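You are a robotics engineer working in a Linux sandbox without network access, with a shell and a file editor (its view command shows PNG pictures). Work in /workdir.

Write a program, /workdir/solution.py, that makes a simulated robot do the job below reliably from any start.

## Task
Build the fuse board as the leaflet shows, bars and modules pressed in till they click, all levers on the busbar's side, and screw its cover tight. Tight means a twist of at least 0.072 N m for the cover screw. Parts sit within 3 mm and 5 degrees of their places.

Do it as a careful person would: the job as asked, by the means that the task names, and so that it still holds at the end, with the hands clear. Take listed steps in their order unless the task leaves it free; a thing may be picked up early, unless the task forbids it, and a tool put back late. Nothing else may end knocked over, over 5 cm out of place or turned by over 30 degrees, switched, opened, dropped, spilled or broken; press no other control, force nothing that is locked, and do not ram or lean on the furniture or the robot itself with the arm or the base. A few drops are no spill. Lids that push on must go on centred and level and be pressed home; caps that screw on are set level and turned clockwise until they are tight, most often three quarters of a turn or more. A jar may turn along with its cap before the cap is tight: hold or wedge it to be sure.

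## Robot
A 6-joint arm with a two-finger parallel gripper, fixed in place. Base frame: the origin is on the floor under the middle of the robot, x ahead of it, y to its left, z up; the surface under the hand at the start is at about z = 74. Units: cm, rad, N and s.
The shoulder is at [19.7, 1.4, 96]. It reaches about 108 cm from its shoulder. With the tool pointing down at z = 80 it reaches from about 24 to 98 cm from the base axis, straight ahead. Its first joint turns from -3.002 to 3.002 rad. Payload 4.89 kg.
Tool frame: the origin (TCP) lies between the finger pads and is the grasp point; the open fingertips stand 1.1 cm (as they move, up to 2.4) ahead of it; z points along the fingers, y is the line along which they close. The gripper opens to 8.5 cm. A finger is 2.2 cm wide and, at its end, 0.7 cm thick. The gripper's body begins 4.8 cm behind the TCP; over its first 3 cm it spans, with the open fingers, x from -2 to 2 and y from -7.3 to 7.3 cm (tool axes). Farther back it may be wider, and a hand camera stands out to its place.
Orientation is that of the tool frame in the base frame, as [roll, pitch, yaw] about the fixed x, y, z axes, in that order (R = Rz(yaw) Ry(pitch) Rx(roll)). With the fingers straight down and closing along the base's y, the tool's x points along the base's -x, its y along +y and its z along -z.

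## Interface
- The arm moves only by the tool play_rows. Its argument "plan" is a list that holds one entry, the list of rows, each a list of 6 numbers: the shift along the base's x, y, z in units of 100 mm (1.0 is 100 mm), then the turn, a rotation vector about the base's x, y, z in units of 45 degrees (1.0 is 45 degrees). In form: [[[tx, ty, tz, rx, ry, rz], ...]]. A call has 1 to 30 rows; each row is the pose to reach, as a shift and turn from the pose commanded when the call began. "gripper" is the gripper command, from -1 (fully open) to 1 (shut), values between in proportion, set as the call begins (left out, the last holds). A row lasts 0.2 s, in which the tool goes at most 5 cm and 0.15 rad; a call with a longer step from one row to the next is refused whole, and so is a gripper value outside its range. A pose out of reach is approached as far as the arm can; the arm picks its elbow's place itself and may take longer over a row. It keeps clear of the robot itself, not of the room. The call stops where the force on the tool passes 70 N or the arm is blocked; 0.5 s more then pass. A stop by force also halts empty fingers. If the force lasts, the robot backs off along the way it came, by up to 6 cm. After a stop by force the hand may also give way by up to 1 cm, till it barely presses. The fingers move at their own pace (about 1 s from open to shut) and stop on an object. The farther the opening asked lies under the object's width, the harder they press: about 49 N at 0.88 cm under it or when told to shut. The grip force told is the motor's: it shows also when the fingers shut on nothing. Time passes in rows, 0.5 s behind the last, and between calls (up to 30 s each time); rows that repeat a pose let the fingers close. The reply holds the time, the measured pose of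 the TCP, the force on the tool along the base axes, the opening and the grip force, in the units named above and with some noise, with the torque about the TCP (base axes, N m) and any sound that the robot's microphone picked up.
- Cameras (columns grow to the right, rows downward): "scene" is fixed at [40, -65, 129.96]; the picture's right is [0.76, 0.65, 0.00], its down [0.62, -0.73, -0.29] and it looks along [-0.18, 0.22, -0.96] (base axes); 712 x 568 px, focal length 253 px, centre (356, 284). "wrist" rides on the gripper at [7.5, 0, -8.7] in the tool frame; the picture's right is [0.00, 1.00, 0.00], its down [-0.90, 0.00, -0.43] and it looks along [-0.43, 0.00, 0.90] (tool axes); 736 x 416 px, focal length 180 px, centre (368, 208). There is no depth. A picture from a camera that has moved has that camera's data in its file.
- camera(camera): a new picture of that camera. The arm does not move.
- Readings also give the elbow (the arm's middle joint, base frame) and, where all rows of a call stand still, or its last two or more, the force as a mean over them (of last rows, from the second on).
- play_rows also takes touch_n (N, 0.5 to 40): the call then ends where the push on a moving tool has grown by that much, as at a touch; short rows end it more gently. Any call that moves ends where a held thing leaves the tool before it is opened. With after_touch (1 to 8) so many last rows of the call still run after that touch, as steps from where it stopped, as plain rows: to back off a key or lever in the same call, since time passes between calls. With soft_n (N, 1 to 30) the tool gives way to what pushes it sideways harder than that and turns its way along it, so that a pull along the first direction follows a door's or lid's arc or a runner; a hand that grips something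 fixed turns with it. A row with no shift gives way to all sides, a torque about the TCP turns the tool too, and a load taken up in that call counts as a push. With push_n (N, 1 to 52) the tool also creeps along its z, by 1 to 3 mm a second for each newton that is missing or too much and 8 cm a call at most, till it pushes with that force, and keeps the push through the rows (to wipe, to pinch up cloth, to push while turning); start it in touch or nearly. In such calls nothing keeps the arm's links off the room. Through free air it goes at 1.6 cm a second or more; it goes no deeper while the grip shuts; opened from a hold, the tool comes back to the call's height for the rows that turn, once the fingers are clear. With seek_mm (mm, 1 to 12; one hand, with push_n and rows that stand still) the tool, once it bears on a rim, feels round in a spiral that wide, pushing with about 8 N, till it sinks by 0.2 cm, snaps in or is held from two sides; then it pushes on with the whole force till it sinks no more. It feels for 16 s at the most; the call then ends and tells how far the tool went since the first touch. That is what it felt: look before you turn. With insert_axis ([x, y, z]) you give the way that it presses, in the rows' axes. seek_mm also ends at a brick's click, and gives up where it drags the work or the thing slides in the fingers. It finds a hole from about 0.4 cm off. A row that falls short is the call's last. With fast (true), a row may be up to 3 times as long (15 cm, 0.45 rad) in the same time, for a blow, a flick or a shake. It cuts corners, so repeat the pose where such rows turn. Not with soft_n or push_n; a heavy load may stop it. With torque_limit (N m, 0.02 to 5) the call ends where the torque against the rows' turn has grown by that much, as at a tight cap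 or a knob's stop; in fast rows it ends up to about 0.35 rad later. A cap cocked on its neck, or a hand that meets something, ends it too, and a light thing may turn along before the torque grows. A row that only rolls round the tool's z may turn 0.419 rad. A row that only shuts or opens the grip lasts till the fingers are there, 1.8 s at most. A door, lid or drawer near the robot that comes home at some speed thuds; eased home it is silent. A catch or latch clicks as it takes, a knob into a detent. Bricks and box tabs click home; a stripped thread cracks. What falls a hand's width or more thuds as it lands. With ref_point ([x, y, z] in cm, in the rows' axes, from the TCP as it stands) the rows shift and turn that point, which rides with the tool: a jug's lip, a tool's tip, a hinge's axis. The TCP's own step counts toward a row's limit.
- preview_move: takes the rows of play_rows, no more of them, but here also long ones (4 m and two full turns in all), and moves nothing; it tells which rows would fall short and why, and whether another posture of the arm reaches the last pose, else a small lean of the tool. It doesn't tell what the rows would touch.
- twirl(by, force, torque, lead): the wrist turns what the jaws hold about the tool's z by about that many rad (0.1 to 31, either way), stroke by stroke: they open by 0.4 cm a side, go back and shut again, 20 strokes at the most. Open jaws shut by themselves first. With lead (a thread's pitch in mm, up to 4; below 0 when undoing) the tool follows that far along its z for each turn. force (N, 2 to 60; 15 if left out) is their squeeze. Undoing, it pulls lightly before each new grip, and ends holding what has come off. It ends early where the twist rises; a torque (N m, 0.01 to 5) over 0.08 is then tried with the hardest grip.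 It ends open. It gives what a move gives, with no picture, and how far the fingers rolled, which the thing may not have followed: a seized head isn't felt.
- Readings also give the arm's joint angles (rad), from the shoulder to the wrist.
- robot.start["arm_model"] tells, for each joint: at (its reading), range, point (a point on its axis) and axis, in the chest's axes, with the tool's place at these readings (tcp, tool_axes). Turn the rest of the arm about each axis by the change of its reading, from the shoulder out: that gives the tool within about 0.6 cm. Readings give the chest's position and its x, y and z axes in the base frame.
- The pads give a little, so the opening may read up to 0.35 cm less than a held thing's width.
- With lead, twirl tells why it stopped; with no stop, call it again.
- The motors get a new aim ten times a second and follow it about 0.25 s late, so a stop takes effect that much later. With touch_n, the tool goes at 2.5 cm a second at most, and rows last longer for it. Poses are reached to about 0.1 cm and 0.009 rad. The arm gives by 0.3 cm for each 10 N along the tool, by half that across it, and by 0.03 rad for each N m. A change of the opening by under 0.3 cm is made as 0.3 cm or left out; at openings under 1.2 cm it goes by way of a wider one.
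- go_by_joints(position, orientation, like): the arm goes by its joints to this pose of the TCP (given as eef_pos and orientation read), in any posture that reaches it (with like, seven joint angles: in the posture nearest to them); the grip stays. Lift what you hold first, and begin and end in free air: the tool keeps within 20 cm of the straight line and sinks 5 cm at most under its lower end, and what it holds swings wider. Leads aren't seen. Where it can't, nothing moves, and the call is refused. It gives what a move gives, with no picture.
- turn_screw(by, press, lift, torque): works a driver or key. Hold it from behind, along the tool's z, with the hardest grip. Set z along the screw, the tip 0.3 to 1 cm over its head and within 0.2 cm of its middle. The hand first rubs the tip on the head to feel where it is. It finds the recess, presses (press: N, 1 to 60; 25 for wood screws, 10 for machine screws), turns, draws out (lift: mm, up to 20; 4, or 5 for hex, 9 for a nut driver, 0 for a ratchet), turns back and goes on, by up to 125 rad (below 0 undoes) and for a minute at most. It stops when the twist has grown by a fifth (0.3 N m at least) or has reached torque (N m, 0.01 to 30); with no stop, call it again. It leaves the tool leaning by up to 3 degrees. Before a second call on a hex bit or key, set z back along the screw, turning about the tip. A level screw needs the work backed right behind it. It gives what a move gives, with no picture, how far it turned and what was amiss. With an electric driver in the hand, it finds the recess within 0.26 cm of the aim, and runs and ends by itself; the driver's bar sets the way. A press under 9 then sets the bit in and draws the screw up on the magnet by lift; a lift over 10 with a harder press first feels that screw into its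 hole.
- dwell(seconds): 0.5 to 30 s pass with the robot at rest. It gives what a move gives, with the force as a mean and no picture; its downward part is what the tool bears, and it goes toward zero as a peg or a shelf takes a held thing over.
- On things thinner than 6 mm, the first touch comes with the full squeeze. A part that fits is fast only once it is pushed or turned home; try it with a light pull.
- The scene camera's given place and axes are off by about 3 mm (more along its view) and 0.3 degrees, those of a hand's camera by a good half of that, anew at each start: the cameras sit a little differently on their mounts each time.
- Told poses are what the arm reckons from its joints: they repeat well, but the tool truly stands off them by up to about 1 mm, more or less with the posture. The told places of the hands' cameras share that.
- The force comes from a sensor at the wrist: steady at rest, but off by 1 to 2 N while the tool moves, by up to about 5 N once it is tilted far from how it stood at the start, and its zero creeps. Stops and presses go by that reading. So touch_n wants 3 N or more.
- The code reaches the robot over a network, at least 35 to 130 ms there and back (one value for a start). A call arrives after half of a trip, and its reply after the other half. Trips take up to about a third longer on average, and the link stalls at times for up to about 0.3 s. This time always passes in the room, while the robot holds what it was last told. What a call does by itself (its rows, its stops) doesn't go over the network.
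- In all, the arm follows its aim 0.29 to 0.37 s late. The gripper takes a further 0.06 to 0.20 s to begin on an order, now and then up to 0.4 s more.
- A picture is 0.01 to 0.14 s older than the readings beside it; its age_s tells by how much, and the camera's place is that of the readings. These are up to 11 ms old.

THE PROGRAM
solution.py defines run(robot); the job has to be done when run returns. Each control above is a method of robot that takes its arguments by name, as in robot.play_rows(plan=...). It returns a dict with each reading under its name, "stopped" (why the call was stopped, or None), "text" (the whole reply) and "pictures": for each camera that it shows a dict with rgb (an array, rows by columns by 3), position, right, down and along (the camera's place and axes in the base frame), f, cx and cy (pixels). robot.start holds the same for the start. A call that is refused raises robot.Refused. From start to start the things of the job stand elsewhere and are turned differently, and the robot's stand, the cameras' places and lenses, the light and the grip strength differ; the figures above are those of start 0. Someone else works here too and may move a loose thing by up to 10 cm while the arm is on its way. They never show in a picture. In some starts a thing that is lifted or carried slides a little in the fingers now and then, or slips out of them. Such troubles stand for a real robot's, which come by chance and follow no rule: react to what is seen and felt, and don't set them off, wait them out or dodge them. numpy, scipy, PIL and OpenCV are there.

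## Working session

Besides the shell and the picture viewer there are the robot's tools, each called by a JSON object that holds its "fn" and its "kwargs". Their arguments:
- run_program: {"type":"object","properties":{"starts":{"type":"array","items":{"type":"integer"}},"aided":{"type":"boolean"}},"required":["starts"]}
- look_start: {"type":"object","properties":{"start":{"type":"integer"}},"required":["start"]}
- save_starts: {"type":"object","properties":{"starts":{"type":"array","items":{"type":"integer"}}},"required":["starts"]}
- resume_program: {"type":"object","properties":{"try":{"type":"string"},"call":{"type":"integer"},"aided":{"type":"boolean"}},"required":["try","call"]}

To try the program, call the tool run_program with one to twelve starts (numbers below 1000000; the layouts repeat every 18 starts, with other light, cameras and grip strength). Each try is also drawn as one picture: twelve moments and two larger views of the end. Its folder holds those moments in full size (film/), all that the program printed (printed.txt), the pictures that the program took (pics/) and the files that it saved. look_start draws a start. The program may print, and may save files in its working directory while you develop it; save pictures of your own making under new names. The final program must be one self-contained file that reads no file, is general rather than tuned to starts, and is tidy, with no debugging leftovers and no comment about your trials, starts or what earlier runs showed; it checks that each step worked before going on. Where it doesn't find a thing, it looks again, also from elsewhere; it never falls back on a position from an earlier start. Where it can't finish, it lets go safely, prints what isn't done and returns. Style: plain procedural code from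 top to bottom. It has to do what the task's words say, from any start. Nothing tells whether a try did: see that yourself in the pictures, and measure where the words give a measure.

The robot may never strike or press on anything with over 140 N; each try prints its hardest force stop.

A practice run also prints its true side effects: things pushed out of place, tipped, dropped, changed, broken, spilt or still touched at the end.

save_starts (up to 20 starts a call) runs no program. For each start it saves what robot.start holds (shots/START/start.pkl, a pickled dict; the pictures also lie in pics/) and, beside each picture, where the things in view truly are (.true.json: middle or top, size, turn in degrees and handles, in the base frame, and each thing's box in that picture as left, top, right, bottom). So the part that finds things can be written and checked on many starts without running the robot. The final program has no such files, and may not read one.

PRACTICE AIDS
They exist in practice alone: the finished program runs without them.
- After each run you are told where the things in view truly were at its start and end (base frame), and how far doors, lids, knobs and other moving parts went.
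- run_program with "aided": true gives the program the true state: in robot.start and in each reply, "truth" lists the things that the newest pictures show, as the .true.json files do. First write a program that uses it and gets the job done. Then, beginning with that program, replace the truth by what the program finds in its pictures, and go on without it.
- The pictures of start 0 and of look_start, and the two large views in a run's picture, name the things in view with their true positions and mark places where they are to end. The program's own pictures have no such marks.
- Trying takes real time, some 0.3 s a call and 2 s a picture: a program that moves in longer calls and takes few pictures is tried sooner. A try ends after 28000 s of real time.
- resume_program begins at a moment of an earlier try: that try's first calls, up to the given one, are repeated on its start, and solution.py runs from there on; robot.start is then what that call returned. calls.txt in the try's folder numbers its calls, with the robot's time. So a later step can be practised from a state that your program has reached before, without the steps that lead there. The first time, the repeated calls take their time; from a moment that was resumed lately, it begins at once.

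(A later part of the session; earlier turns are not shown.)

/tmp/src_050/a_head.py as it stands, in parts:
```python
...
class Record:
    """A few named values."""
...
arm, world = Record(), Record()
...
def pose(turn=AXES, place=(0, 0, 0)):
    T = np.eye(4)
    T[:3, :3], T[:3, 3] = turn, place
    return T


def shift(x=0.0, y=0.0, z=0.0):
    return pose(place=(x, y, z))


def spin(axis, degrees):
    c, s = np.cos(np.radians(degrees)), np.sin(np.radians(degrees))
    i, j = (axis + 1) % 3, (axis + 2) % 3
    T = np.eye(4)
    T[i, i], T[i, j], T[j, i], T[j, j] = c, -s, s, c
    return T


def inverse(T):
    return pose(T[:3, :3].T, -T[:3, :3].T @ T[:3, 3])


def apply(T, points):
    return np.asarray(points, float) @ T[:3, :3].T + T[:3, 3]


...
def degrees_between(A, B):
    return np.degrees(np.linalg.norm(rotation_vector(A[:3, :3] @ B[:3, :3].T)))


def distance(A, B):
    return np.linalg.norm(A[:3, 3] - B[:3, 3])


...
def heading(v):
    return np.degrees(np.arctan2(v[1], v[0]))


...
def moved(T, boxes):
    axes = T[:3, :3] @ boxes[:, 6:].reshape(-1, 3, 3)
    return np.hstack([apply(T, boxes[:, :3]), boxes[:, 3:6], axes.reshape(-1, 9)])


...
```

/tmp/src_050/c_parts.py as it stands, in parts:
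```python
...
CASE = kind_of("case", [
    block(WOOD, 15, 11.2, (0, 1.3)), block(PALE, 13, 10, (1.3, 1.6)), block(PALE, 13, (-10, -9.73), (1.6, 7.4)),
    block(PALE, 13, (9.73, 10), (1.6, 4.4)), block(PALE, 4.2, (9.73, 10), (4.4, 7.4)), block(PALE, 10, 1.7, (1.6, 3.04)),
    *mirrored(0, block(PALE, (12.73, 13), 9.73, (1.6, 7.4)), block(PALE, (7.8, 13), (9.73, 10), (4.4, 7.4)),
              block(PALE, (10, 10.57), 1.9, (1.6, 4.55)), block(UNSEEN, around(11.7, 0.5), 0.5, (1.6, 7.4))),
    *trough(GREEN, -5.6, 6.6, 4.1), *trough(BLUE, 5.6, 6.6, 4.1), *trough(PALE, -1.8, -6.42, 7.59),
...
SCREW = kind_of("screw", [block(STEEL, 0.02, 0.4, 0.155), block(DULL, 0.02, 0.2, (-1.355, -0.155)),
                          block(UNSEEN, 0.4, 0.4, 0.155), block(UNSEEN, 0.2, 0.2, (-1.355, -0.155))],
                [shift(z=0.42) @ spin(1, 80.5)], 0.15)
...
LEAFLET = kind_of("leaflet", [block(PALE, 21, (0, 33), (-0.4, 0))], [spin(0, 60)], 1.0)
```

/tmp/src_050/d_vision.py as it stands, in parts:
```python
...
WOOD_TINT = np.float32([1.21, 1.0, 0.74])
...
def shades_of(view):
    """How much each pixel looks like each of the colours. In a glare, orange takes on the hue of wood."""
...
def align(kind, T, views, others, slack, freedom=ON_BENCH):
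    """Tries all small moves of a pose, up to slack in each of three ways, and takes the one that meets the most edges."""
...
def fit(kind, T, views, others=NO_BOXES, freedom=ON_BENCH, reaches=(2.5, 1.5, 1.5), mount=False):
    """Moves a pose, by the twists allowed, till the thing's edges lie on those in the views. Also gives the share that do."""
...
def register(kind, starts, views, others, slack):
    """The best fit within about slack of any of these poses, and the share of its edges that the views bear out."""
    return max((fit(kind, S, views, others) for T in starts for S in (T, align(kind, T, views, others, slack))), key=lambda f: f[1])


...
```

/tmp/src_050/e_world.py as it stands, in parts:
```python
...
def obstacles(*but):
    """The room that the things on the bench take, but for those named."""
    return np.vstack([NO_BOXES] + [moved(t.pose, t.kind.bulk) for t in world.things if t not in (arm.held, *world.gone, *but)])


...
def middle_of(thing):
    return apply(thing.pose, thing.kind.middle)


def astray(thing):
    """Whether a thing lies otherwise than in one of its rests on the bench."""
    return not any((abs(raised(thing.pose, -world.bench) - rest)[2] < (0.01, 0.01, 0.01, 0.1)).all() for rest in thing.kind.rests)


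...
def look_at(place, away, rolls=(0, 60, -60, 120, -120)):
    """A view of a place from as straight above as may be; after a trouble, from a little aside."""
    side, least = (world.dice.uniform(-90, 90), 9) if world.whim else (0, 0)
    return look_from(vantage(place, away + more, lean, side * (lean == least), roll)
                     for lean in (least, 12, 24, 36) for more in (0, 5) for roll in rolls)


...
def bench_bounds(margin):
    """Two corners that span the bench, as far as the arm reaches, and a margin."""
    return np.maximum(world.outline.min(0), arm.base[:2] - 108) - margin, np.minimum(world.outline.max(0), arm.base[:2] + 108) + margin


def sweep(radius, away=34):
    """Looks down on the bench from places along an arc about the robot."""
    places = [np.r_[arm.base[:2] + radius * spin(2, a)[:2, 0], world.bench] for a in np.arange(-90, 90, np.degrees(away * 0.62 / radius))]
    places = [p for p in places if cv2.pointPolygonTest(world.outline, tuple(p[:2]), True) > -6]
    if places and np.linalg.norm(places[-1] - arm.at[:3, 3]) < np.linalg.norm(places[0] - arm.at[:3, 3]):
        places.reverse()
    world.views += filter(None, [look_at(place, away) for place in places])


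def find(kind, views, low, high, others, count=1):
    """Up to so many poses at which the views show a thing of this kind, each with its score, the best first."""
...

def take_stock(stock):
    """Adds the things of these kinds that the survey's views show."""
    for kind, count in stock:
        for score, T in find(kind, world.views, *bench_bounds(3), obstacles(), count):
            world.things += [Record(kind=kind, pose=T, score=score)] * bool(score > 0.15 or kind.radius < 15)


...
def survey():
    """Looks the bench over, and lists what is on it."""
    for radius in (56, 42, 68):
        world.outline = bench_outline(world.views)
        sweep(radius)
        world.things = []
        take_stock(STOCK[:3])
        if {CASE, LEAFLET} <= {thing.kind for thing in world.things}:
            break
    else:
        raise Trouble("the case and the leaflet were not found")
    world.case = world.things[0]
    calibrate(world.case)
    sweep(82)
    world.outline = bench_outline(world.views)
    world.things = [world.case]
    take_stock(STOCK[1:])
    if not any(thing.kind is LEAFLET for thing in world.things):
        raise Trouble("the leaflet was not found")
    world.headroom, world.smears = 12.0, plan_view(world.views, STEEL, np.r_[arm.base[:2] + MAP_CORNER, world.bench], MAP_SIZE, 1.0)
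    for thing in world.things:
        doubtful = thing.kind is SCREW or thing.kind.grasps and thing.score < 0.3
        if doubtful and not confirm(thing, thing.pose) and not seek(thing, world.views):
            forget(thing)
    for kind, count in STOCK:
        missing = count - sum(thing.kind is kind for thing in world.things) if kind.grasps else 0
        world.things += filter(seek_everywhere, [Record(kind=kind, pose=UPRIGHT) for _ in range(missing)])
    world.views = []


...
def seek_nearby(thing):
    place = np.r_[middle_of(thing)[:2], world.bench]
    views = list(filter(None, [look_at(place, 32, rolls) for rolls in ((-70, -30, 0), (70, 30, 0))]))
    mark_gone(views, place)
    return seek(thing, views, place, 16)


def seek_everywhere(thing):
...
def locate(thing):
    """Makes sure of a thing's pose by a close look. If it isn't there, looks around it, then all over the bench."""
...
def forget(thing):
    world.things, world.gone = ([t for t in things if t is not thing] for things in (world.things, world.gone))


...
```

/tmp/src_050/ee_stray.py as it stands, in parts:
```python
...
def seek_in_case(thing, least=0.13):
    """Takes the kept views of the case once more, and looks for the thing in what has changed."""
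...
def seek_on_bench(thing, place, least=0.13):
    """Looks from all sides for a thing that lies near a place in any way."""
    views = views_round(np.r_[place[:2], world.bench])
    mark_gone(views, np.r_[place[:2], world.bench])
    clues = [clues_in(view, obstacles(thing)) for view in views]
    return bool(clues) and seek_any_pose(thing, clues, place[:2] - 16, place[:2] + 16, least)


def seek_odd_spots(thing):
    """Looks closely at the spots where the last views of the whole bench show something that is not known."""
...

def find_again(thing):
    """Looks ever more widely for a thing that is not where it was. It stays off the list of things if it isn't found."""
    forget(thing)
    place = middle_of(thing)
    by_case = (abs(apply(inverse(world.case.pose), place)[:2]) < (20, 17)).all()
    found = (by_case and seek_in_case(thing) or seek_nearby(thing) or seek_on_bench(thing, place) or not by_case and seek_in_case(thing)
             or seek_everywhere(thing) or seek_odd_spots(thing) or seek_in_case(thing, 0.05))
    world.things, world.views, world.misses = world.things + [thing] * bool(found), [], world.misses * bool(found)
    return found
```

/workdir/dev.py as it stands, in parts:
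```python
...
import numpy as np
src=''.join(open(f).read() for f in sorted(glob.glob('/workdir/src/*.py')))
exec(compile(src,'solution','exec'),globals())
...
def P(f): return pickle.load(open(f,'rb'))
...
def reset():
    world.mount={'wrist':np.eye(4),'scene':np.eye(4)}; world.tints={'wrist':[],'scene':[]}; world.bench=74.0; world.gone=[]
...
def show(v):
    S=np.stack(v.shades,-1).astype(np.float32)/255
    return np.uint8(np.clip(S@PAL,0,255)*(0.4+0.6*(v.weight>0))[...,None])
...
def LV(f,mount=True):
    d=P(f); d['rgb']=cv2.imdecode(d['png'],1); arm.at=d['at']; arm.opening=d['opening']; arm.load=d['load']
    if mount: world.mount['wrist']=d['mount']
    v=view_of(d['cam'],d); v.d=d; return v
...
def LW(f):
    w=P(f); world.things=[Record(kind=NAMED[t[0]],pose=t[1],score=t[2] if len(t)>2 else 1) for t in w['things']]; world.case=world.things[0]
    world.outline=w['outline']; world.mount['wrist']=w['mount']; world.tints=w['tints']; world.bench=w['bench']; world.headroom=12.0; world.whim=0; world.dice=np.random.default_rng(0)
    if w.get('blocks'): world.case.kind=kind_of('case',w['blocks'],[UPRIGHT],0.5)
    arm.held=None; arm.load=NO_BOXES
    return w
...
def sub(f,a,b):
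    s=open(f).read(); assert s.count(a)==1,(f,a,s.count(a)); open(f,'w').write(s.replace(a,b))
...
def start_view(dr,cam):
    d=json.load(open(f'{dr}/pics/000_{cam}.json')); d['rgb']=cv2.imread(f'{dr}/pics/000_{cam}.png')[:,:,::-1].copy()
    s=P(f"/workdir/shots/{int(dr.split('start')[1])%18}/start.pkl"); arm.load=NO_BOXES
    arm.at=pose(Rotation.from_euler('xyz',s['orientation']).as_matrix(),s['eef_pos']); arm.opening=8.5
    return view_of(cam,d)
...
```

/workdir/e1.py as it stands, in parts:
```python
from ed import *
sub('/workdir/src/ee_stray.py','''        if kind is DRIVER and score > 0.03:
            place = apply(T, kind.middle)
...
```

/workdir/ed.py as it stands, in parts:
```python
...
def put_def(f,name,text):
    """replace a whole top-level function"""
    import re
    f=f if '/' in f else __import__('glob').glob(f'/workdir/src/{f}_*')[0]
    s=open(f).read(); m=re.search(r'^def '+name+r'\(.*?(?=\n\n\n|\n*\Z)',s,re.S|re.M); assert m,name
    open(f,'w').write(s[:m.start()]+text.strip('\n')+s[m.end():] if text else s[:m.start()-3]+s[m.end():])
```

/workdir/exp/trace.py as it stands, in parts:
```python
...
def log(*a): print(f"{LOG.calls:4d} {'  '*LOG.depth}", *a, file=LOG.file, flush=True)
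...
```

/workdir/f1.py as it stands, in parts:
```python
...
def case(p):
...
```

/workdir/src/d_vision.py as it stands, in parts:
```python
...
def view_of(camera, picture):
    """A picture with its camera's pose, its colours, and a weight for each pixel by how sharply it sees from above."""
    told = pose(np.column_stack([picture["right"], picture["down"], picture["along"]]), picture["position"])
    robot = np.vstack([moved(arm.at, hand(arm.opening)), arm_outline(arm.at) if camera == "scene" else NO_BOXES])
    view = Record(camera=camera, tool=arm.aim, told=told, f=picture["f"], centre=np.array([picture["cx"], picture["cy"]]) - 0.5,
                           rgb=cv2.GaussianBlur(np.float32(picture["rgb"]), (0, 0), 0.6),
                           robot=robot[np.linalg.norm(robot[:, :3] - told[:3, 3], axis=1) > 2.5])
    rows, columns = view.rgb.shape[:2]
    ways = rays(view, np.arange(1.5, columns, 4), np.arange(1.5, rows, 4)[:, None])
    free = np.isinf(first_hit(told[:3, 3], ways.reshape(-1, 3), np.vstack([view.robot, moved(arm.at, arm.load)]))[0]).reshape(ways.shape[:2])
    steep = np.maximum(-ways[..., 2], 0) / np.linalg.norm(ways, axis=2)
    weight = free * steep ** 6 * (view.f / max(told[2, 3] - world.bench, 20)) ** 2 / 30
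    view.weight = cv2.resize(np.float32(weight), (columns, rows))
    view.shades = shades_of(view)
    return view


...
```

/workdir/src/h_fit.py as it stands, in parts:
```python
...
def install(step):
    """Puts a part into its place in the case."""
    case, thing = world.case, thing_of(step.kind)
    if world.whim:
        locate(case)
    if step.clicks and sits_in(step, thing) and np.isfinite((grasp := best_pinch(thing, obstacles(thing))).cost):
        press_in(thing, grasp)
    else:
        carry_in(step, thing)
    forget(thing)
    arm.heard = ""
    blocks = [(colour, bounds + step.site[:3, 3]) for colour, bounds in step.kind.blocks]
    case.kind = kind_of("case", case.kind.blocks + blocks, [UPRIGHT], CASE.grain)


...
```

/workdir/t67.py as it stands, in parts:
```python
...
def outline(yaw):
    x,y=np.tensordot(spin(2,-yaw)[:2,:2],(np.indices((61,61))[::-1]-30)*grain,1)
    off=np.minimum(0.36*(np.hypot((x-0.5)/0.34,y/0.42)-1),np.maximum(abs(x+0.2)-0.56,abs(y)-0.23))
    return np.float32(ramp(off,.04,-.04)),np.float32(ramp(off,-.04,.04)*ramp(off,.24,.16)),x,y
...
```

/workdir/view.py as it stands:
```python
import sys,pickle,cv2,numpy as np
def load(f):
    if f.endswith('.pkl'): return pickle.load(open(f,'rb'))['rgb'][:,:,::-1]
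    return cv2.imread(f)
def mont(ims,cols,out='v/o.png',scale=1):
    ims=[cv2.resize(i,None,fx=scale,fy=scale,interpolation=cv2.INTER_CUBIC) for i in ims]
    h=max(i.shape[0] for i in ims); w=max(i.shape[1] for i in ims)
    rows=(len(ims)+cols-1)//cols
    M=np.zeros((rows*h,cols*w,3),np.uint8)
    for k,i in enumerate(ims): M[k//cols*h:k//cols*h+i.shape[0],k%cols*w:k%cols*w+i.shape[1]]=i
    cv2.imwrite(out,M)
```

```bash
cd /workdir && cat > /tmp/e4.py <<'EOF'
import sys; sys.path.insert(0,'/workdir')
from ed import *
put_def('d','balance','''
def note_tint(view):
    """Notes the colour of the bench's wood in a view: it is the warmest of the colours that fill much of the picture."""
    pixels = view.rgb[(view.weight > 0.2 * view.weight.max()) & (view.rgb.min(2) > 20) & (view.rgb.max(2) < 245)]
    if len(pixels) > 0.02 * view.weight.size and len(world.tints[view.camera]) < 12:
        warmth = np.log(pixels[:, 0] / pixels[:, 2])
        usual = np.percentile(warmth, 92)
        for _ in range(3):
            wood = abs(warmth - usual) < 0.12
            usual = np.median(warmth[wood])
        world.tints[view.camera].append(np.median(pixels[wood] / pixels[wood, 1:2], 0))


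def balance(view):
    """Gains that take the camera's colour cast out."""
    return WOOD_TINT / np.median(world.tints[view.camera] or [WOOD_TINT], 0)
''')
sub('d','''    view.shades = shades_of(view)
    return view''','''    note_tint(view)
    view.shades = shades_of(view)
    return view''')
sub('/workdir/src/e_world.py','''    world.views += filter(None, [look_at(place, away) for place in places])
''','''    earlier = len(world.tints["wrist"])
    world.views += filter(None, [look_at(place, away) for place in places])
    for view in world.views if earlier < 12 else []:
        view.shades = shades_of(view)
''')
EOF
python3 /tmp/e4.py; sed -n '75,82p' dev.py | cut -c1-200; cat > t112.py <<'EOF'
from dev import *
dr='runs/052_start159'; reset(); arm.base=P('runs/050_start141/'+sorted(__import__('os').listdir('runs/050_start141'),key=lambda f:(not f.startswith('state_'),f))[0])['base']
vs=[start_view(dr,'scene')]+[LV(f,False) for f in sorted(glob.glob(dr+'/view_*'))[:13]]
ims=[]
for v in (vs[0],vs[2],vs[3],vs[7]):
    rgb=v.rgb*balance(v); h,s,l=cv2.split(cv2.cvtColor(np.float32(rgb),cv2.COLOR_RGB2HSV))
    a=np.uint8(np.clip(rgb,0,255))[:,:,::-1]; b=cv2.applyColorMap(np.uint8(np.clip(s/0.6,0,1)*255),cv2.COLORMAP_JET)
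    ims.append(np.vstack([cv2.resize(x,(400,230)) for x in (a,b)]))
cv2.imwrite('v/o.png',np.hstack(ims))
EOF
python3 t112.py
```

```text
        for f in sorted(glob.glob(dr+'/view_*'))[:26]:
            d=P(f)
            if abs(np.linalg.norm(d['at'][:3,2]-(0,0,-1)))<0.65 and d['position'][2]-74>32.5 and not d.get('held'): world.views.append(LV(f,False))
        yield dr,w
```

View /workdir/v/o.png

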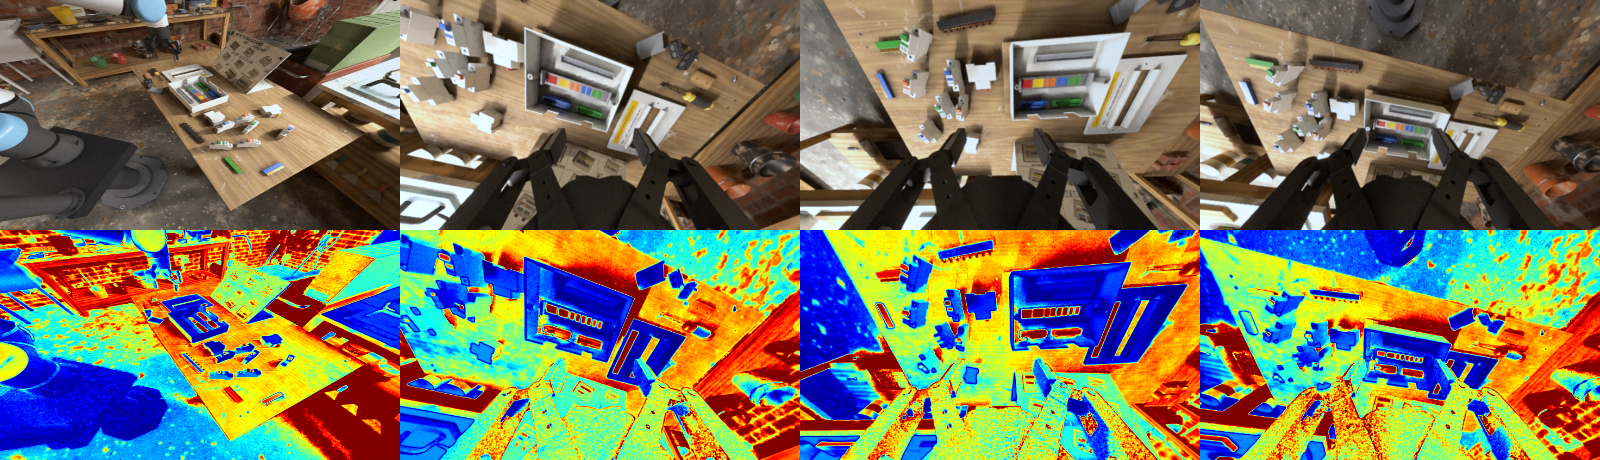

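```bash
cd /workdir && cat > t113.py <<'EOF'
from dev import *
rows={}
for dr in sorted(glob.glob('runs/04[1-9]_*')+glob.glob('runs/05*')):
    st=sorted(glob.glob(dr+'/state_00*'))
    if not st: continue
    w=P(st[0]); o=w['outline']; th={t[0]:t for t in w['things']}
    if 'leaflet' not in th or len(o)!=4: continue
    B=pose(place=np.r_[o[0],74])@spin(2,heading(o[1]-o[0])); L=inverse(B)@th['leaflet'][1]; C=inverse(B)@th['case'][1]
    rows.setdefault(int(dr.split('start')[1])%18,[]).append((L[0,3],L[1,3],heading(L[:3,0]),C[0,3],C[1,3],th['leaflet'][2]))
for n in sorted(rows): a=np.array(rows[n]); print(n,np.median(a[:,:5],0).round(0),'spread',np.ptp(a[:,:3],axis=0).round(0),np.sort(a[:,5]).round(2))
EOF
python3 t113.py
```

```text
0 [ 45.  54. -87.  26.  57.] spread [1. 0. 0.] [0.42 0.47 0.5  0.52 0.56]
1 [ 46.  58. -88.  24.  58.] spread [0. 0. 0.] [0.37 0.45]
2 [ 40.  59. -86.  24.  60.] spread [1. 1. 0.] [0.39 0.39 0.39 0.46]
3 [ 48.  65. -87.  22.  63.] spread [1. 1. 0.] [0.34 0.35 0.42]
4 [ 48.  59. -94.  25.  61.] spread [1. 2. 2.] [0.26 0.28 0.29 0.3  0.31]
5 [ 45.  60. -90.  23.  61.] spread [1. 1. 1.] [0.42 0.42 0.47]
6 [ 43.  62. -90.  28.  60.] spread [0. 1. 0.] [0.31 0.4  0.48]
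7 [ 47.  64. -85.  27.  58.] spread [0. 0. 0.] [0.31 0.49 0.52]
8 [ 39.  52. -92.  25.  55.] spread [0. 0. 1.] [0.36 0.41 0.47]
9 [ 46.  62. -89.  28.  60.] spread [0. 0. 0.] [0.33 0.33 0.35 0.51]
10 [ 46.  57. -92.  26.  59.] spread [0. 0. 1.] [0.36 0.37 0.5 ]
11 [ 47.  60. -90.  22.  62.] spread [1. 1. 2.] [0.26 0.29 0.41 0.48]
12 [ 47.  62. -91.  29.  62.] spread [0. 1. 0.] [0.39 0.42 0.49 0.52]
13 [ 44.  56. -93.  27.  61.] spread [1. 0. 1.] [0.27 0.27 0.35 0.44 0.47]
14 [ 45.  60. -90.  28.  64.] spread [1. 1. 1.] [0.29 0.3  0.33 0.41 0.41]
15 [ 48.  71. -94.  22.  60.] spread [0. 0. 0.] [0.33 0.36 0.39]
16 [ 46.  60. -86.  25.  59.] spread [0. 1. 1.] [0.33 0.36 0.46]
17 [  44.   56. -103.   24.   56.] spread [0. 0. 0.] [0.31 0.41]
```

```bash
cd /workdir && cat > t114.py <<'EOF'
from dev import *
import dev
ref={}
for dr in sorted(glob.glob('runs/04[5-9]_*')+glob.glob('runs/05*')):
    st=sorted(glob.glob(dr+'/state_00*'))
    if st: ref[int(dr.split('start')[1])%18]=st[0]
def load(dr,nviews):
    n=int(dr.split('start')[1])%18; reset(); LW(ref[n]); arm.base=P(ref[n])['base']; reset()
    vs=[start_view(dr,'scene'),start_view(dr,'wrist')]
    for f in sorted(glob.glob(dr+'/view_*'))[:26]:
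        d=P(f)
        if d['position'][2]-74>32.5 and len(vs)<nviews: vs.append(LV(f,False))
    for v in vs: v.shades=shades_of(v)
    world.views=vs
if __name__=='__main__':
  for dr in ['runs/052_start159','runs/052_start154']+sorted(glob.glob('runs/050_*'))[:int(sys.argv[1])]:
    load(dr,7); L=[t for t in world.things if t.kind is LEAFLET][0]; oth=moved(world.case.pose,CASE.bulk)
    t0=time.time(); B=pose(place=world.case.pose[:3,3])@spin(2,heading(world.outline[1]-world.outline[0])); res=[]
    for x in range(21,38,4):
        for y in range(-14,15,4):
            for a in (-100,-86):
                S=B@shift(x,y)@spin(2,a)@LEAFLET.rests[0]
                T,s=fit(LEAFLET,align(LEAFLET,S,world.views,oth,2.5),world.views,oth); res.append((s,distance(T,L.pose),degrees_between(T,L.pose)))
    res.sort(reverse=True); bad=[r for r in res if r[1]>3]
    print(dr[5:],np.round(res[0],2),'false',np.round(bad[0],2),'hits',sum(r[1]<3 for r in res),round(time.time()-t0),flush=True)
EOF
python3 t114.py 6
```

```text
052_start159 [0.49 0.66 0.25] false [0.36 3.76 0.48] hits 8 2
052_start154 [0.52 0.39 0.59] false [ 0.37 14.61  0.58] hits 10 2
050_start137 [0.49 0.78 2.  ] false [ 0.48 13.97  1.28] hits 11 2
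050_start138 [0.63 0.35 0.06] false [ 0.34 11.51  0.21] hits 8 1
050_start139 [0.4  0.28 0.09] false [ 0.36 13.9   0.16] hits 8 2
050_start141 [0.37 1.44 0.54] false [0.36 3.25 0.33] hits 8 2
050_start142 [0.37 0.67 0.35] false [0.33 3.78 0.42] hits 5 2
050_start144 [0.51 0.31 0.27] false [ 0.43 14.57  0.16] hits 8 2
```

```bash
cd /workdir && cat > /tmp/e5.py <<'EOF'
import sys; sys.path.insert(0,'/workdir')
from ed import *
E='/workdir/src/e_world.py'
put_def(E,'take_stock','''
def leaflet_by_edges(case):
    """In shade the leaflet has the colour of the wood. Seeks its edges all over the bench behind the case, and gives a list as find does."""
    frame = pose(place=case.pose[:3, 3]) @ spin(2, heading(world.outline[1] - world.outline[0]))
    starts = [frame @ shift(x, y) @ spin(2, turn - 90) @ LEAFLET.rests[0] for x in range(20, 40, 3) for y in range(-16, 17, 4) for turn in (-12, 0, 12)]
    T, share = register(LEAFLET, starts, world.views, obstacles(), 2.5)
    return [(share, T)] * bool(share > 0.27)


def take_stock(stock):
    """Adds the things of these kinds that the survey's views show."""
    for kind, count in stock:
        found = [(score, T) for score, T in find(kind, world.views, *bench_bounds(3), obstacles(), count) if score > 0.15 or kind.radius < 15]
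        if kind is LEAFLET and not found and world.things:
            found = leaflet_by_edges(world.things[0])
        world.things += [Record(kind=kind, pose=T, score=score) for score, T in found]
''')
sub(E,'''    for radius in (56, 42, 68):
        world.outline''','''    del world.views[2:]
    for radius in (56, 42, 68):
        world.outline''')
EOF
python3 /tmp/e5.py; ./lg 052_start152 740 900 170 | head -60
```

```text
 742 album 4 True [0.69, 0.69] view 140 moved [-0.05 0.05] 0.0 err [-0.04 0.07 0. ] tyaw -138.0 tilt 0
 744 confirm green lever breaker True view 141 [ 41.87 -74.53 74. ] yaw -156.1 up [0. 0. 1.] err [-0.03 -0.03 -0.03] tyaw -157.0 tilt 0
 744 plan green lever breaker last True w 4.44 back [0. 0. 1.] open 6.0/6.0 to [ 62.93 -40.6 76.5 ] yaw -137.5 up [0. 0. 1.] q [-0.8 0.7 1.5 2.2 1.6 1.6]
 747 refit green lever breaker True 0.9 view 142 moved [-0. -0.04] 0.2 err [-0.04 -0.07 -0.03] tyaw -157.0 tilt 0
 758 pick green lever breaker w 4.51 grip 32.0
 760 grip [0.74, 0.82] view 143 changed [-0.07 -0. 0. ] 0.0 err [ 0.01 -0.01 -0.06] tyaw -138.0 tilt 0
 760 refit case True 0.77 view 143 moved [ 0.03 -0.09] 0.0 err [-0.02 -0.02 0. ] tyaw -138.0 tilt 0
 764 tap 0.51 at [-7.17 0.56 3.01] F [-0.9 0.2 -0.3]
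 769 tap 0.12 at [-7.12 -0.02 2.62] F [-0.5 0.4 0.2]
 777 . [ 63.38 -40.32 83.73] F [-2.75 2.04 26.8 ] w 4.51 None ['heard: snap']
 778 press True z 9.74
 778 seat green lever breaker h 0.03 off [0.01 0.01]
 782 install DONE green lever breaker t 1742 real 2138 cpu 153 mem 577
 792 album 4 True [0.69, 0.69] view 147 moved [-0.04 0.08] 0.0 err [-0.05 0.07 0. ] tyaw -138.0 tilt 0
 794 confirm blanking module True view 148 [ 78.45 -30.36 74.88] yaw -31.0 up [-1. 0. 0.] err [-0.07 0.05 -0.02] tyaw -31.0 tilt 90
 794 plan blanking module last False w 4.44 back [-1. 0. -0.] open 6.0/6.0 to [ 36.74 -57.99 74.88] yaw -120.0 up [-1. 0. 0.] q [-1.3 0.7 1.6 2.3 1.6 0.8]
 797 refit blanking module True 0.82 view 149 moved [0.02 0.02] 0.2 err [-0.04 0.08 -0.02] tyaw -31.0 tilt 90
 805 pick blanking module w 4.48 grip 26.1
 807 grip [0.66, 0.66] view 150 changed [-0.11 -0.01 0. ] 0.0 err [-0.01 -0.07 -0.01] tyaw 72.0 tilt 90
 810 touch 0.6 over aim; z 2.34 F [-0.5 -0.2 0.8]
 817 confirm blanking module True view 151 [ 36.7 -57.88 74.88] yaw -119.5 up [-1. 0. 0.] err [-0.01 -0. -0.02] tyaw -120.0 tilt 90
 817 plan blanking module last False w 4.44 back [-0.71 0. 0.71] open 6.0/6.0 to [ 35. -61. 74.] yaw -90.0 up [0. 0. 1.] q [-1.2 0.8 2. 3.6 1.8 0.2]
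 820 refit blanking module True 0.91 view 152 moved [ 0.06 -0.09] 0.1 err [ 0.04 -0.09 -0.02] tyaw -120.0 tilt 90
 827 pick blanking module w 4.48 grip 27.2
 829 grip [0.77, 0.77] view 153 changed [ 0.06 0.03 -0. ] 0.0 err [0.03 0.02 0.11] tyaw 90.0 tilt 0
 832 touch 0.7 over aim; z 5.05 F [-0.7 0.8 0.6]
 839 confirm blanking module True view 154 [ 34.91 -61.04 74. ] yaw 90.4 up [0. 0. 1.] err [ 0.01 -0.04 -0.03] tyaw 90.0 tilt 0
 839 plan blanking module last True w 4.44 back [0. 0. 1.] open 6.0/6.0 to [ 64.28 -39.35 76.5 ] yaw -137.5 up [0. 0. 1.] q [-0.8 0.7 1.5 2.1 1.6 -1.5]
 842 refit blanking module True 0.75 view 155 moved [ 0.05 -0.04] 0.2 err [ 0.06 -0.08 -0.03] tyaw 90.0 tilt 0
 849 pick blanking module w 4.48 grip 26.3
 850 . [ 40.05 -59.33 93.2 ] F [-1.1 0.8 -0.7] w 4.03 stopped in row 10: the held thing left the tool; the commanded pose is now the measured one ['heard: thud']
 850 install TROUBLE the blanking module slipped
 861 confirm blanking module False view 158 [ 39.84 -58.84 86.03] yaw 110.2 up [0. 0. 1.] err [ 7.76 4.06 13.31] tyaw 120.0 tilt 90
 863 confirm blanking module False view 159 [ 39.84 -58.84 86.03] yaw 110.2 up [0. 0. 1.] err [ 7.76 4.06 13.31] tyaw 120.0 tilt 90
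 865 confirm blanking module False view 160 [ 39.84 -58.84 86.03] yaw 110.2 up [0. 0. 1.] err [ 7.76 4.06 13.31] tyaw 120.0 tilt 90
 867 confirm blanking module False view 161 [ 39.84 -58.84 86.03] yaw 110.2 up [0. 0. 1.] err [ 7.76 4.06 13.31] tyaw 120.0 tilt 90
 875 any 2 blanking module bench 4 score 0.81 [30.6 -4.4 2.2] tilt 91 err [ 0.04 -0.01 0.04] tyaw 120.0 tilt 90
 875 find_again blanking module True astray True [30.6 -4.4 2.2] tilt 91
 875 recover done
 877 album 1 True [0.76, 0.76] view 166 moved [-0. 0.01] 0.0 err [-0.05 0.08 0. ] tyaw -138.0 tilt 0
 883 confirm blanking module True view 169 [ 32.22 -62.79 74. ] yaw 120.1 up [0. 0. 1.] err [0.12 0.11 1.27] tyaw 120.0 tilt 90
 883 find_again blanking module True astray False [30.5 -4.4 3.5] tilt 0
 883 plan blanking module last True w 4.44 back [0. 0. 1.] open 6.0/6.0 to [ 64.28 -39.34 76.5 ] yaw 42.5 up [0. 0. 1.] q [-0.8 0.7 1.5 2.1 1.6 1.6]
 886 refit blanking module False 0.29 view 170 moved [0. 0.] 0.0 err [0.12 0.11 1.27] tyaw 120.0 tilt 90
 886 pick TROUBLE the blanking module is no longer where it was seen
 886 install TROUBLE the blanking module is no longer where it was seen
 887 recover done
 889 album 1 True [0.74, 0.74] view 171 moved [ 0. -0.01] 0.0 err [-0.05 0.07 0. ] tyaw -138.0 tilt 0
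 891 confirm blanking module True view 172 [ 31.12 -63.36 74. ] yaw -59.3 up [0. 0. 1.] err [-0.98 -0.46 1.27] tyaw 120.0 tilt 90
 891 plan blanking module last True w 4.44 back [0. 0. 1.] open 6.0/6.0 to [ 64.29 -39.35 76.5 ] yaw 42.5 up [0. 0. 1.] q [-0.8 0.7 1.5 2.1 1.6 -1.5]
 894 refit blanking module False 0.24 view 173 moved [0. 0.] 0.0 err [-0.98 -0.46 1.27] tyaw 120.0 tilt 90
 894 pick TROUBLE the blanking module is no longer where it was seen
 894 install TROUBLE the blanking module is no longer where it was seen
 895 recover done
 897 album 1 True [0.75, 0.75] view 174 moved [-0.01 0.01] 0.0 err [-0.06 0.08 0. ] tyaw -138.0 tilt 0
 899 confirm blanking module True view 175 [ 32.32 -62.24 74. ] yaw 121.2 up [0. 0. 1.] err [0.22 0.66 1.27] tyaw 120.0 tilt 90
 899 plan blanking module last True w 4.44 back [0. 0. 1.] open 6.0/6.0 to [ 64.27 -39.33 76.5 ] yaw 42.6 up [0. 0. 1.] q [-0.8 0.7 1.5 2.2 1.6 1.6]
```

```bash
cd /workdir && cat > /tmp/e6.py <<'EOF'
import sys; sys.path.insert(0,'/workdir')
from ed import *
S='/workdir/src/ee_stray.py'
put_def(S,'find_again','''
def find_again(thing):
    """Looks ever more widely for a thing that is not where it was. It stays off the list of things if it isn't found.
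    From above, an odd pose may pass for a rest; so where one is likely, the thing is first looked at from all sides."""
    forget(thing)
    place = middle_of(thing)
    by_case = (abs(apply(inverse(world.case.pose), place)[:2]) < (20, 17)).all()
    odd = thing.kind is not SCREW and (world.whim > 0.8 or astray(thing) and place[2] < world.bench + 5)
    found = (by_case and seek_in_case(thing) or odd and seek_on_bench(thing, place) or seek_nearby(thing)
             or not odd and seek_on_bench(thing, place) or not by_case and seek_in_case(thing)
             or seek_everywhere(thing) or seek_odd_spots(thing) or seek_in_case(thing, 0.05))
    world.things, world.views, world.misses = world.things + [thing] * bool(found), [], world.misses * bool(found)
    return found
''')
sub('h','''    if world.whim:
        locate(case)
    if step.clicks''','''    if world.whim:
        locate(case)
    if world.whim > 0.8 and not astray(thing):
        world.gone.append(thing)
    if step.clicks''')
EOF
python3 /tmp/e6.py; grep -n "DONE cover" runs/052_start157/log.txt; sed 's/  */ /g; s/; the comm.*//; s/stopped in row//' runs/052_start157/log.txt | awk '/DONE cover/{f=1} f' | grep -v " find \|neighbours\|album\|recover done\|set_screw TROUBLE\|^ *[0-9]* grip\|refit case" | sed 's/ up \[.*//; s/ open .*//' | cut -c1-130 | head -150
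```

```text
336: 855  install DONE cover t 2005 real 2279 cpu 142 mem 470
 855 install DONE cover t 2005 real 2279 cpu 142 mem 470
 867 confirm screw True view 158 [79.33 10.15 74.42] yaw 136.0
 867 plan screw last False w 0.8 back [-0.99 0. 0.17]
 870 refit screw True 0.63 view 159 moved [0. 0.] 0.0 
 876 touch 0.3 over aim; z 2.4 F [ 0.4 -0.7 0.8]
 879 pick screw w 0.9 grip 36.2
 880 . [79.85 4.4 88.47] F [-0.1 -0.1 -0.4] w 0.35  7: the held thing left the tool
 880 put TROUBLE the screw slipped
 894 any 1 screw case 4 score 0.27 [-7.3 21.5 1. ] tilt 149 
 894 any 2 screw case 4 score 0.23 [-7.2 21.8 0.8] tilt 176 
 896 confirm screw False view 164 [79.85 4.4 86.39] yaw 142.8
 896 find_again screw True astray True [-7.2 21.8 0.8] tilt 176
 904 head_height 0.13
 910 confirm screw False view 168 [82.38 10.1 74.18] yaw 30.8
 912 confirm screw False view 169 [82.38 10.1 74.18] yaw 30.8
 914 confirm screw False view 170 [82.38 10.1 74.18] yaw 30.8
 916 confirm screw False view 171 [82.38 10.1 74.18] yaw 30.8
 924 any 3 screw bench 4 score 0.41 [ 2.7 23.8 0.3] tilt 97 
 926 confirm screw False view 176 [82.38 10.1 74.18] yaw 30.8
 926 any 4 screw bench 4 score 0.38 [ 2.7 23.8 0.3] tilt 91 
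 928 confirm screw False view 177 [82.38 10.1 74.18] yaw 30.8
 928 any 5 screw bench 4 score 0.39 [ 2.1 23.3 0.5] tilt 83 
 930 confirm screw False view 178 [82.38 10.1 74.18] yaw 30.8
 930 any 6 screw bench 4 score 0.36 [ 1.7 22.7 0.2] tilt 80 
 932 confirm screw False view 179 [82.38 10.1 74.18] yaw 30.8
 941 any 7 screw case 4 score 0.27 [-7.1 22.2 0.4] tilt 63 
 943 confirm screw False view 184 [82.38 10.1 74.18] yaw 30.8
 943 any 8 screw case 4 score 0.27 [-7.1 21.1 1.5] tilt 139 
 943 any 9 screw case 4 score 0.23 [-7.2 22. 0.6] tilt 170 
 945 confirm screw False view 185 [82.38 10.1 74.18] yaw 30.8
 945 find_again screw True astray True [-7.2 22. 0.6] tilt 170
 952 touch 0.41 over aim; z 2.42 F [ 0.1 -0.1 0.3]
 954 pinch screw cost 4.8
 962 touch 0.39 over aim; z 2.51 F [0.6 0.1 0.3]
 967 put done
 967 rescue screw done astray True
 973 confirm screw False view 189 [ 57.08 -53.12 74.22] yaw 138.7
 975 confirm screw False view 190 [ 57.08 -53.12 74.22] yaw 138.7
 983 any 10 screw bench 4 score 0.36 [ 16.1 -42.2 0.7] tilt 173 
 985 confirm screw False view 195 [ 57.08 -53.12 74.22] yaw 138.7
 985 find_again screw True astray True [ 16.1 -42.2 0.7] tilt 173
 992 touch 0.35 over aim; z 2.43 F [ 0.1 -0.2 -0.1]
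 994 pinch screw cost 4.8
1002 touch 0.5 over aim; z 2.52 F [ 0.4 -0.2 -0.1]
1007 put done
1007 rescue screw done astray True
1013 confirm screw False view 199 [ 56.92 -52.96 74.2 ] yaw -58.0
1015 confirm screw False view 200 [ 56.92 -52.96 74.2 ] yaw -58.0
1017 confirm screw False view 201 [ 56.92 -52.96 74.2 ] yaw -58.0
1025 any 11 screw bench 4 score 0.39 [ 16.7 -41.5 0.7] tilt 163 
1027 confirm screw False view 206 [ 56.92 -52.96 74.2 ] yaw -58.0
1027 find_again screw True astray True [ 16.7 -41.5 0.7] tilt 163
1034 touch 0.46 over aim; z 2.62 F [ 0.7 -0.6 -0.2]
1036 pinch screw cost 4.7
1041 put TROUBLE the screw slipped
1041 rescue TROUBLE the screw slipped
1044 put TROUBLE the screw slipped
1047 put TROUBLE the screw slipped
1050 put TROUBLE the screw slipped
1051 touch 18.66 over aim; z 3.5 F [-0.7 -1.3 -0.4]
1062 confirm screw False view 213 [ 56.82 -53.02 74.92] yaw -1.8
1064 confirm screw False view 214 [ 56.82 -53.02 74.92] yaw -1.8
1072 any 12 screw bench 4 score 0.36 [ 20.3 -27.3 0.4] tilt 95 
1075 confirm screw False view 219 [ 56.82 -53.02 74.92] yaw -1.8
1075 any 13 screw bench 4 score 0.34 [ 19.8 -27.2 0.4] tilt 93 
1077 confirm screw False view 220 [ 56.82 -53.02 74.92] yaw -1.8
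1077 any 14 screw bench 4 score 0.33 [ 16.7 -41.9 0.7] tilt 164 
1079 confirm screw False view 221 [ 56.82 -53.02 74.92] yaw -1.8
1079 find_again screw True astray True [ 16.7 -41.9 0.7] tilt 164
1087 head_height 0.12
1093 confirm screw False view 225 [ 57.27 -52.97 74.13] yaw -86.2
1095 confirm screw False view 226 [ 57.27 -52.97 74.13] yaw -86.2
1097 confirm screw False view 227 [ 57.27 -52.97 74.13] yaw -86.2
1099 confirm screw False view 228 [ 57.27 -52.97 74.13] yaw -86.2
1107 any 15 screw bench 4 score 0.39 [ 16.7 -41.8 0.7] tilt 166 
1109 confirm screw False view 233 [ 57.27 -52.97 74.13] yaw -86.2
1109 find_again screw True astray True [ 16.7 -41.8 0.7] tilt 166
1116 touch 0.47 over aim; z 2.63 F [ 0.4 -0.5 0.5]
1118 pinch screw cost 4.6
1126 touch 0.51 over aim; z 2.97 F [-0.3 -0.9 -0.7]
1131 put done
1131 rescue screw done astray True
1137 confirm screw False view 237 [ 56.81 -53.01 74.25] yaw 7.0
1139 confirm screw False view 238 [ 56.81 -53.01 74.25] yaw 7.0
1147 any 16 screw bench 4 score 0.45 [ 21. -27.2 0.2] tilt 75 
1149 confirm screw False view 243 [ 56.81 -53.01 74.25] yaw 7.0
1149 any 17 screw bench 4 score 0.40 [ 16.5 -42. 0.7] tilt 171 
1151 confirm screw False view 244 [ 56.81 -53.01 74.25] yaw 7.0
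1151 find_again screw True astray True [ 16.5 -42. 0.7] tilt 171
1159 touch 0.31 over aim; z 2.42 F [ 0.2 -0.6 0.1]
1161 pinch screw cost 4.9
1169 touch 0.49 over aim; z 2.53 F [ 0.6 -0.7 0.3]
1174 put done
1174 rescue screw done astray True
1180 confirm screw False view 248 [ 56.97 -52.88 74.22] yaw -55.7
1182 confirm screw False view 249 [ 56.97 -52.88 74.22] yaw -55.7
1190 any 18 screw bench 4 score 0.36 [ 20.8 -27.2 0.3] tilt 93 
1192 confirm screw False view 254 [ 56.97 -52.88 74.22] yaw -55.7
1192 any 19 screw bench 4 score 0.40 [ 19.4 -27.2 0.6] tilt 52 
1195 confirm screw False view 255 [ 56.97 -52.88 74.22] yaw -55.7
1195 any 20 screw bench 4 score 0.36 [ 16.5 -42. 0.7] tilt 173 
1197 confirm screw False view 256 [ 56.97 -52.88 74.22] yaw -55.7
1197 find_again screw True astray True [ 16.5 -42. 0.7] tilt 173
1204 touch 0.37 over aim; z 2.44 F [ 0.1 -0.7 -0.1]
1206 pinch screw cost 4.8
1214 touch 0.49 over aim; z 2.53 F [0.2 0. 0.3]
1219 put done
1219 rescue screw done astray True
1225 confirm screw False view 260 [ 57.06 -53.07 74.2 ] yaw 112.9
1227 confirm screw False view 261 [ 57.06 -53.07 74.2 ] yaw 112.9
1235 any 21 screw bench 4 score 0.34 [ 20.9 -27.3 0.4] tilt 91 
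1237 confirm screw False view 266 [ 57.06 -53.07 74.2 ] yaw 112.9
1237 any 22 screw bench 4 score 0.36 [ 19.7 -27.2 0.5] tilt 47 
1239 confirm screw False view 267 [ 57.06 -53.07 74.2 ] yaw 112.9
1239 any 23 screw bench 4 score 0.36 [ 21. -27.4 0.7] tilt 103 
1241 confirm screw False view 268 [ 57.06 -53.07 74.2 ] yaw 112.9
1241 any 24 screw bench 4 score 0.36 [ 16.4 -42. 0.7] tilt 166 
1243 confirm screw False view 269 [ 57.06 -53.07 74.2 ] yaw 112.9
1243 find_again screw True astray True [ 16.4 -42. 0.7] tilt 166
1250 touch 0.43 over aim; z 2.63 F [-0.2 -0.3 0.1]
1252 pinch screw cost 4.9
1262 touch 0.46 over aim; z 2.66 F [-0.4 -0.5 0. ]
1267 put done
1267 rescue screw done astray True
1273 confirm screw False view 273 [ 57.11 -52.88 74.25] yaw -133.1
1275 confirm screw False view 274 [ 57.11 -52.88 74.25] yaw -133.1
1283 any 25 screw bench 4 score 0.36 [ 20.8 -27.3 0.3] tilt 77 
1285 confirm screw False view 279 [ 57.11 -52.88 74.25] yaw -133.1
1285 any 26 screw bench 4 score 0.35 [ 16.3 -42. 0.7] tilt 164 
1287 confirm screw False view 280 [ 57.11 -52.88 74.25] yaw -133.1
1287 find_again screw True astray True [ 16.3 -42. 0.7] tilt 164
1295 touch 0.46 over aim; z 2.62 F [ 0.5 -0.4 0.8]
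1297 pinch screw cost 4.7
1306 touch 0.5 over aim; z 2.66 F [-0.5 -0.6 0.1]
1311 put done
1311 rescue screw done astray True
1317 confirm screw False view 284 [ 56.92 -53.02 74.26] yaw -2.9
1319 confirm screw False view 285 [ 56.92 -53.02 74.26] yaw -2.9
1327 any 27 screw bench 4 score 0.35 [ 21.3 -27.5 0.6] tilt 71 
1329 confirm screw False view 290 [ 56.92 -53.02 74.26] yaw -2.9
1329 any 28 screw bench 4 score 0.35 [ 16.5 -42. 0.7] tilt 177 
1331 confirm screw False view 291 [ 56.92 -53.02 74.26] yaw -2.9
1331 find_again screw True astray True [ 16.5 -42. 0.7] tilt 177
1338 touch 0.44 over aim; z 2.51 F [ 0.4 -0.2 0.8]
1340 pinch screw cost 4.8
1348 touch 0.5 over aim; z 2.85 F [ 0.3 -0.7 0.7]
1353 put done
1353 rescue screw done astray True
1359 confirm screw False view 295 [ 57.08 -53.03 74.18] yaw -171.7
1361 confirm screw False view 296 [ 57.08 -53.03 74.18] yaw -171.7
```

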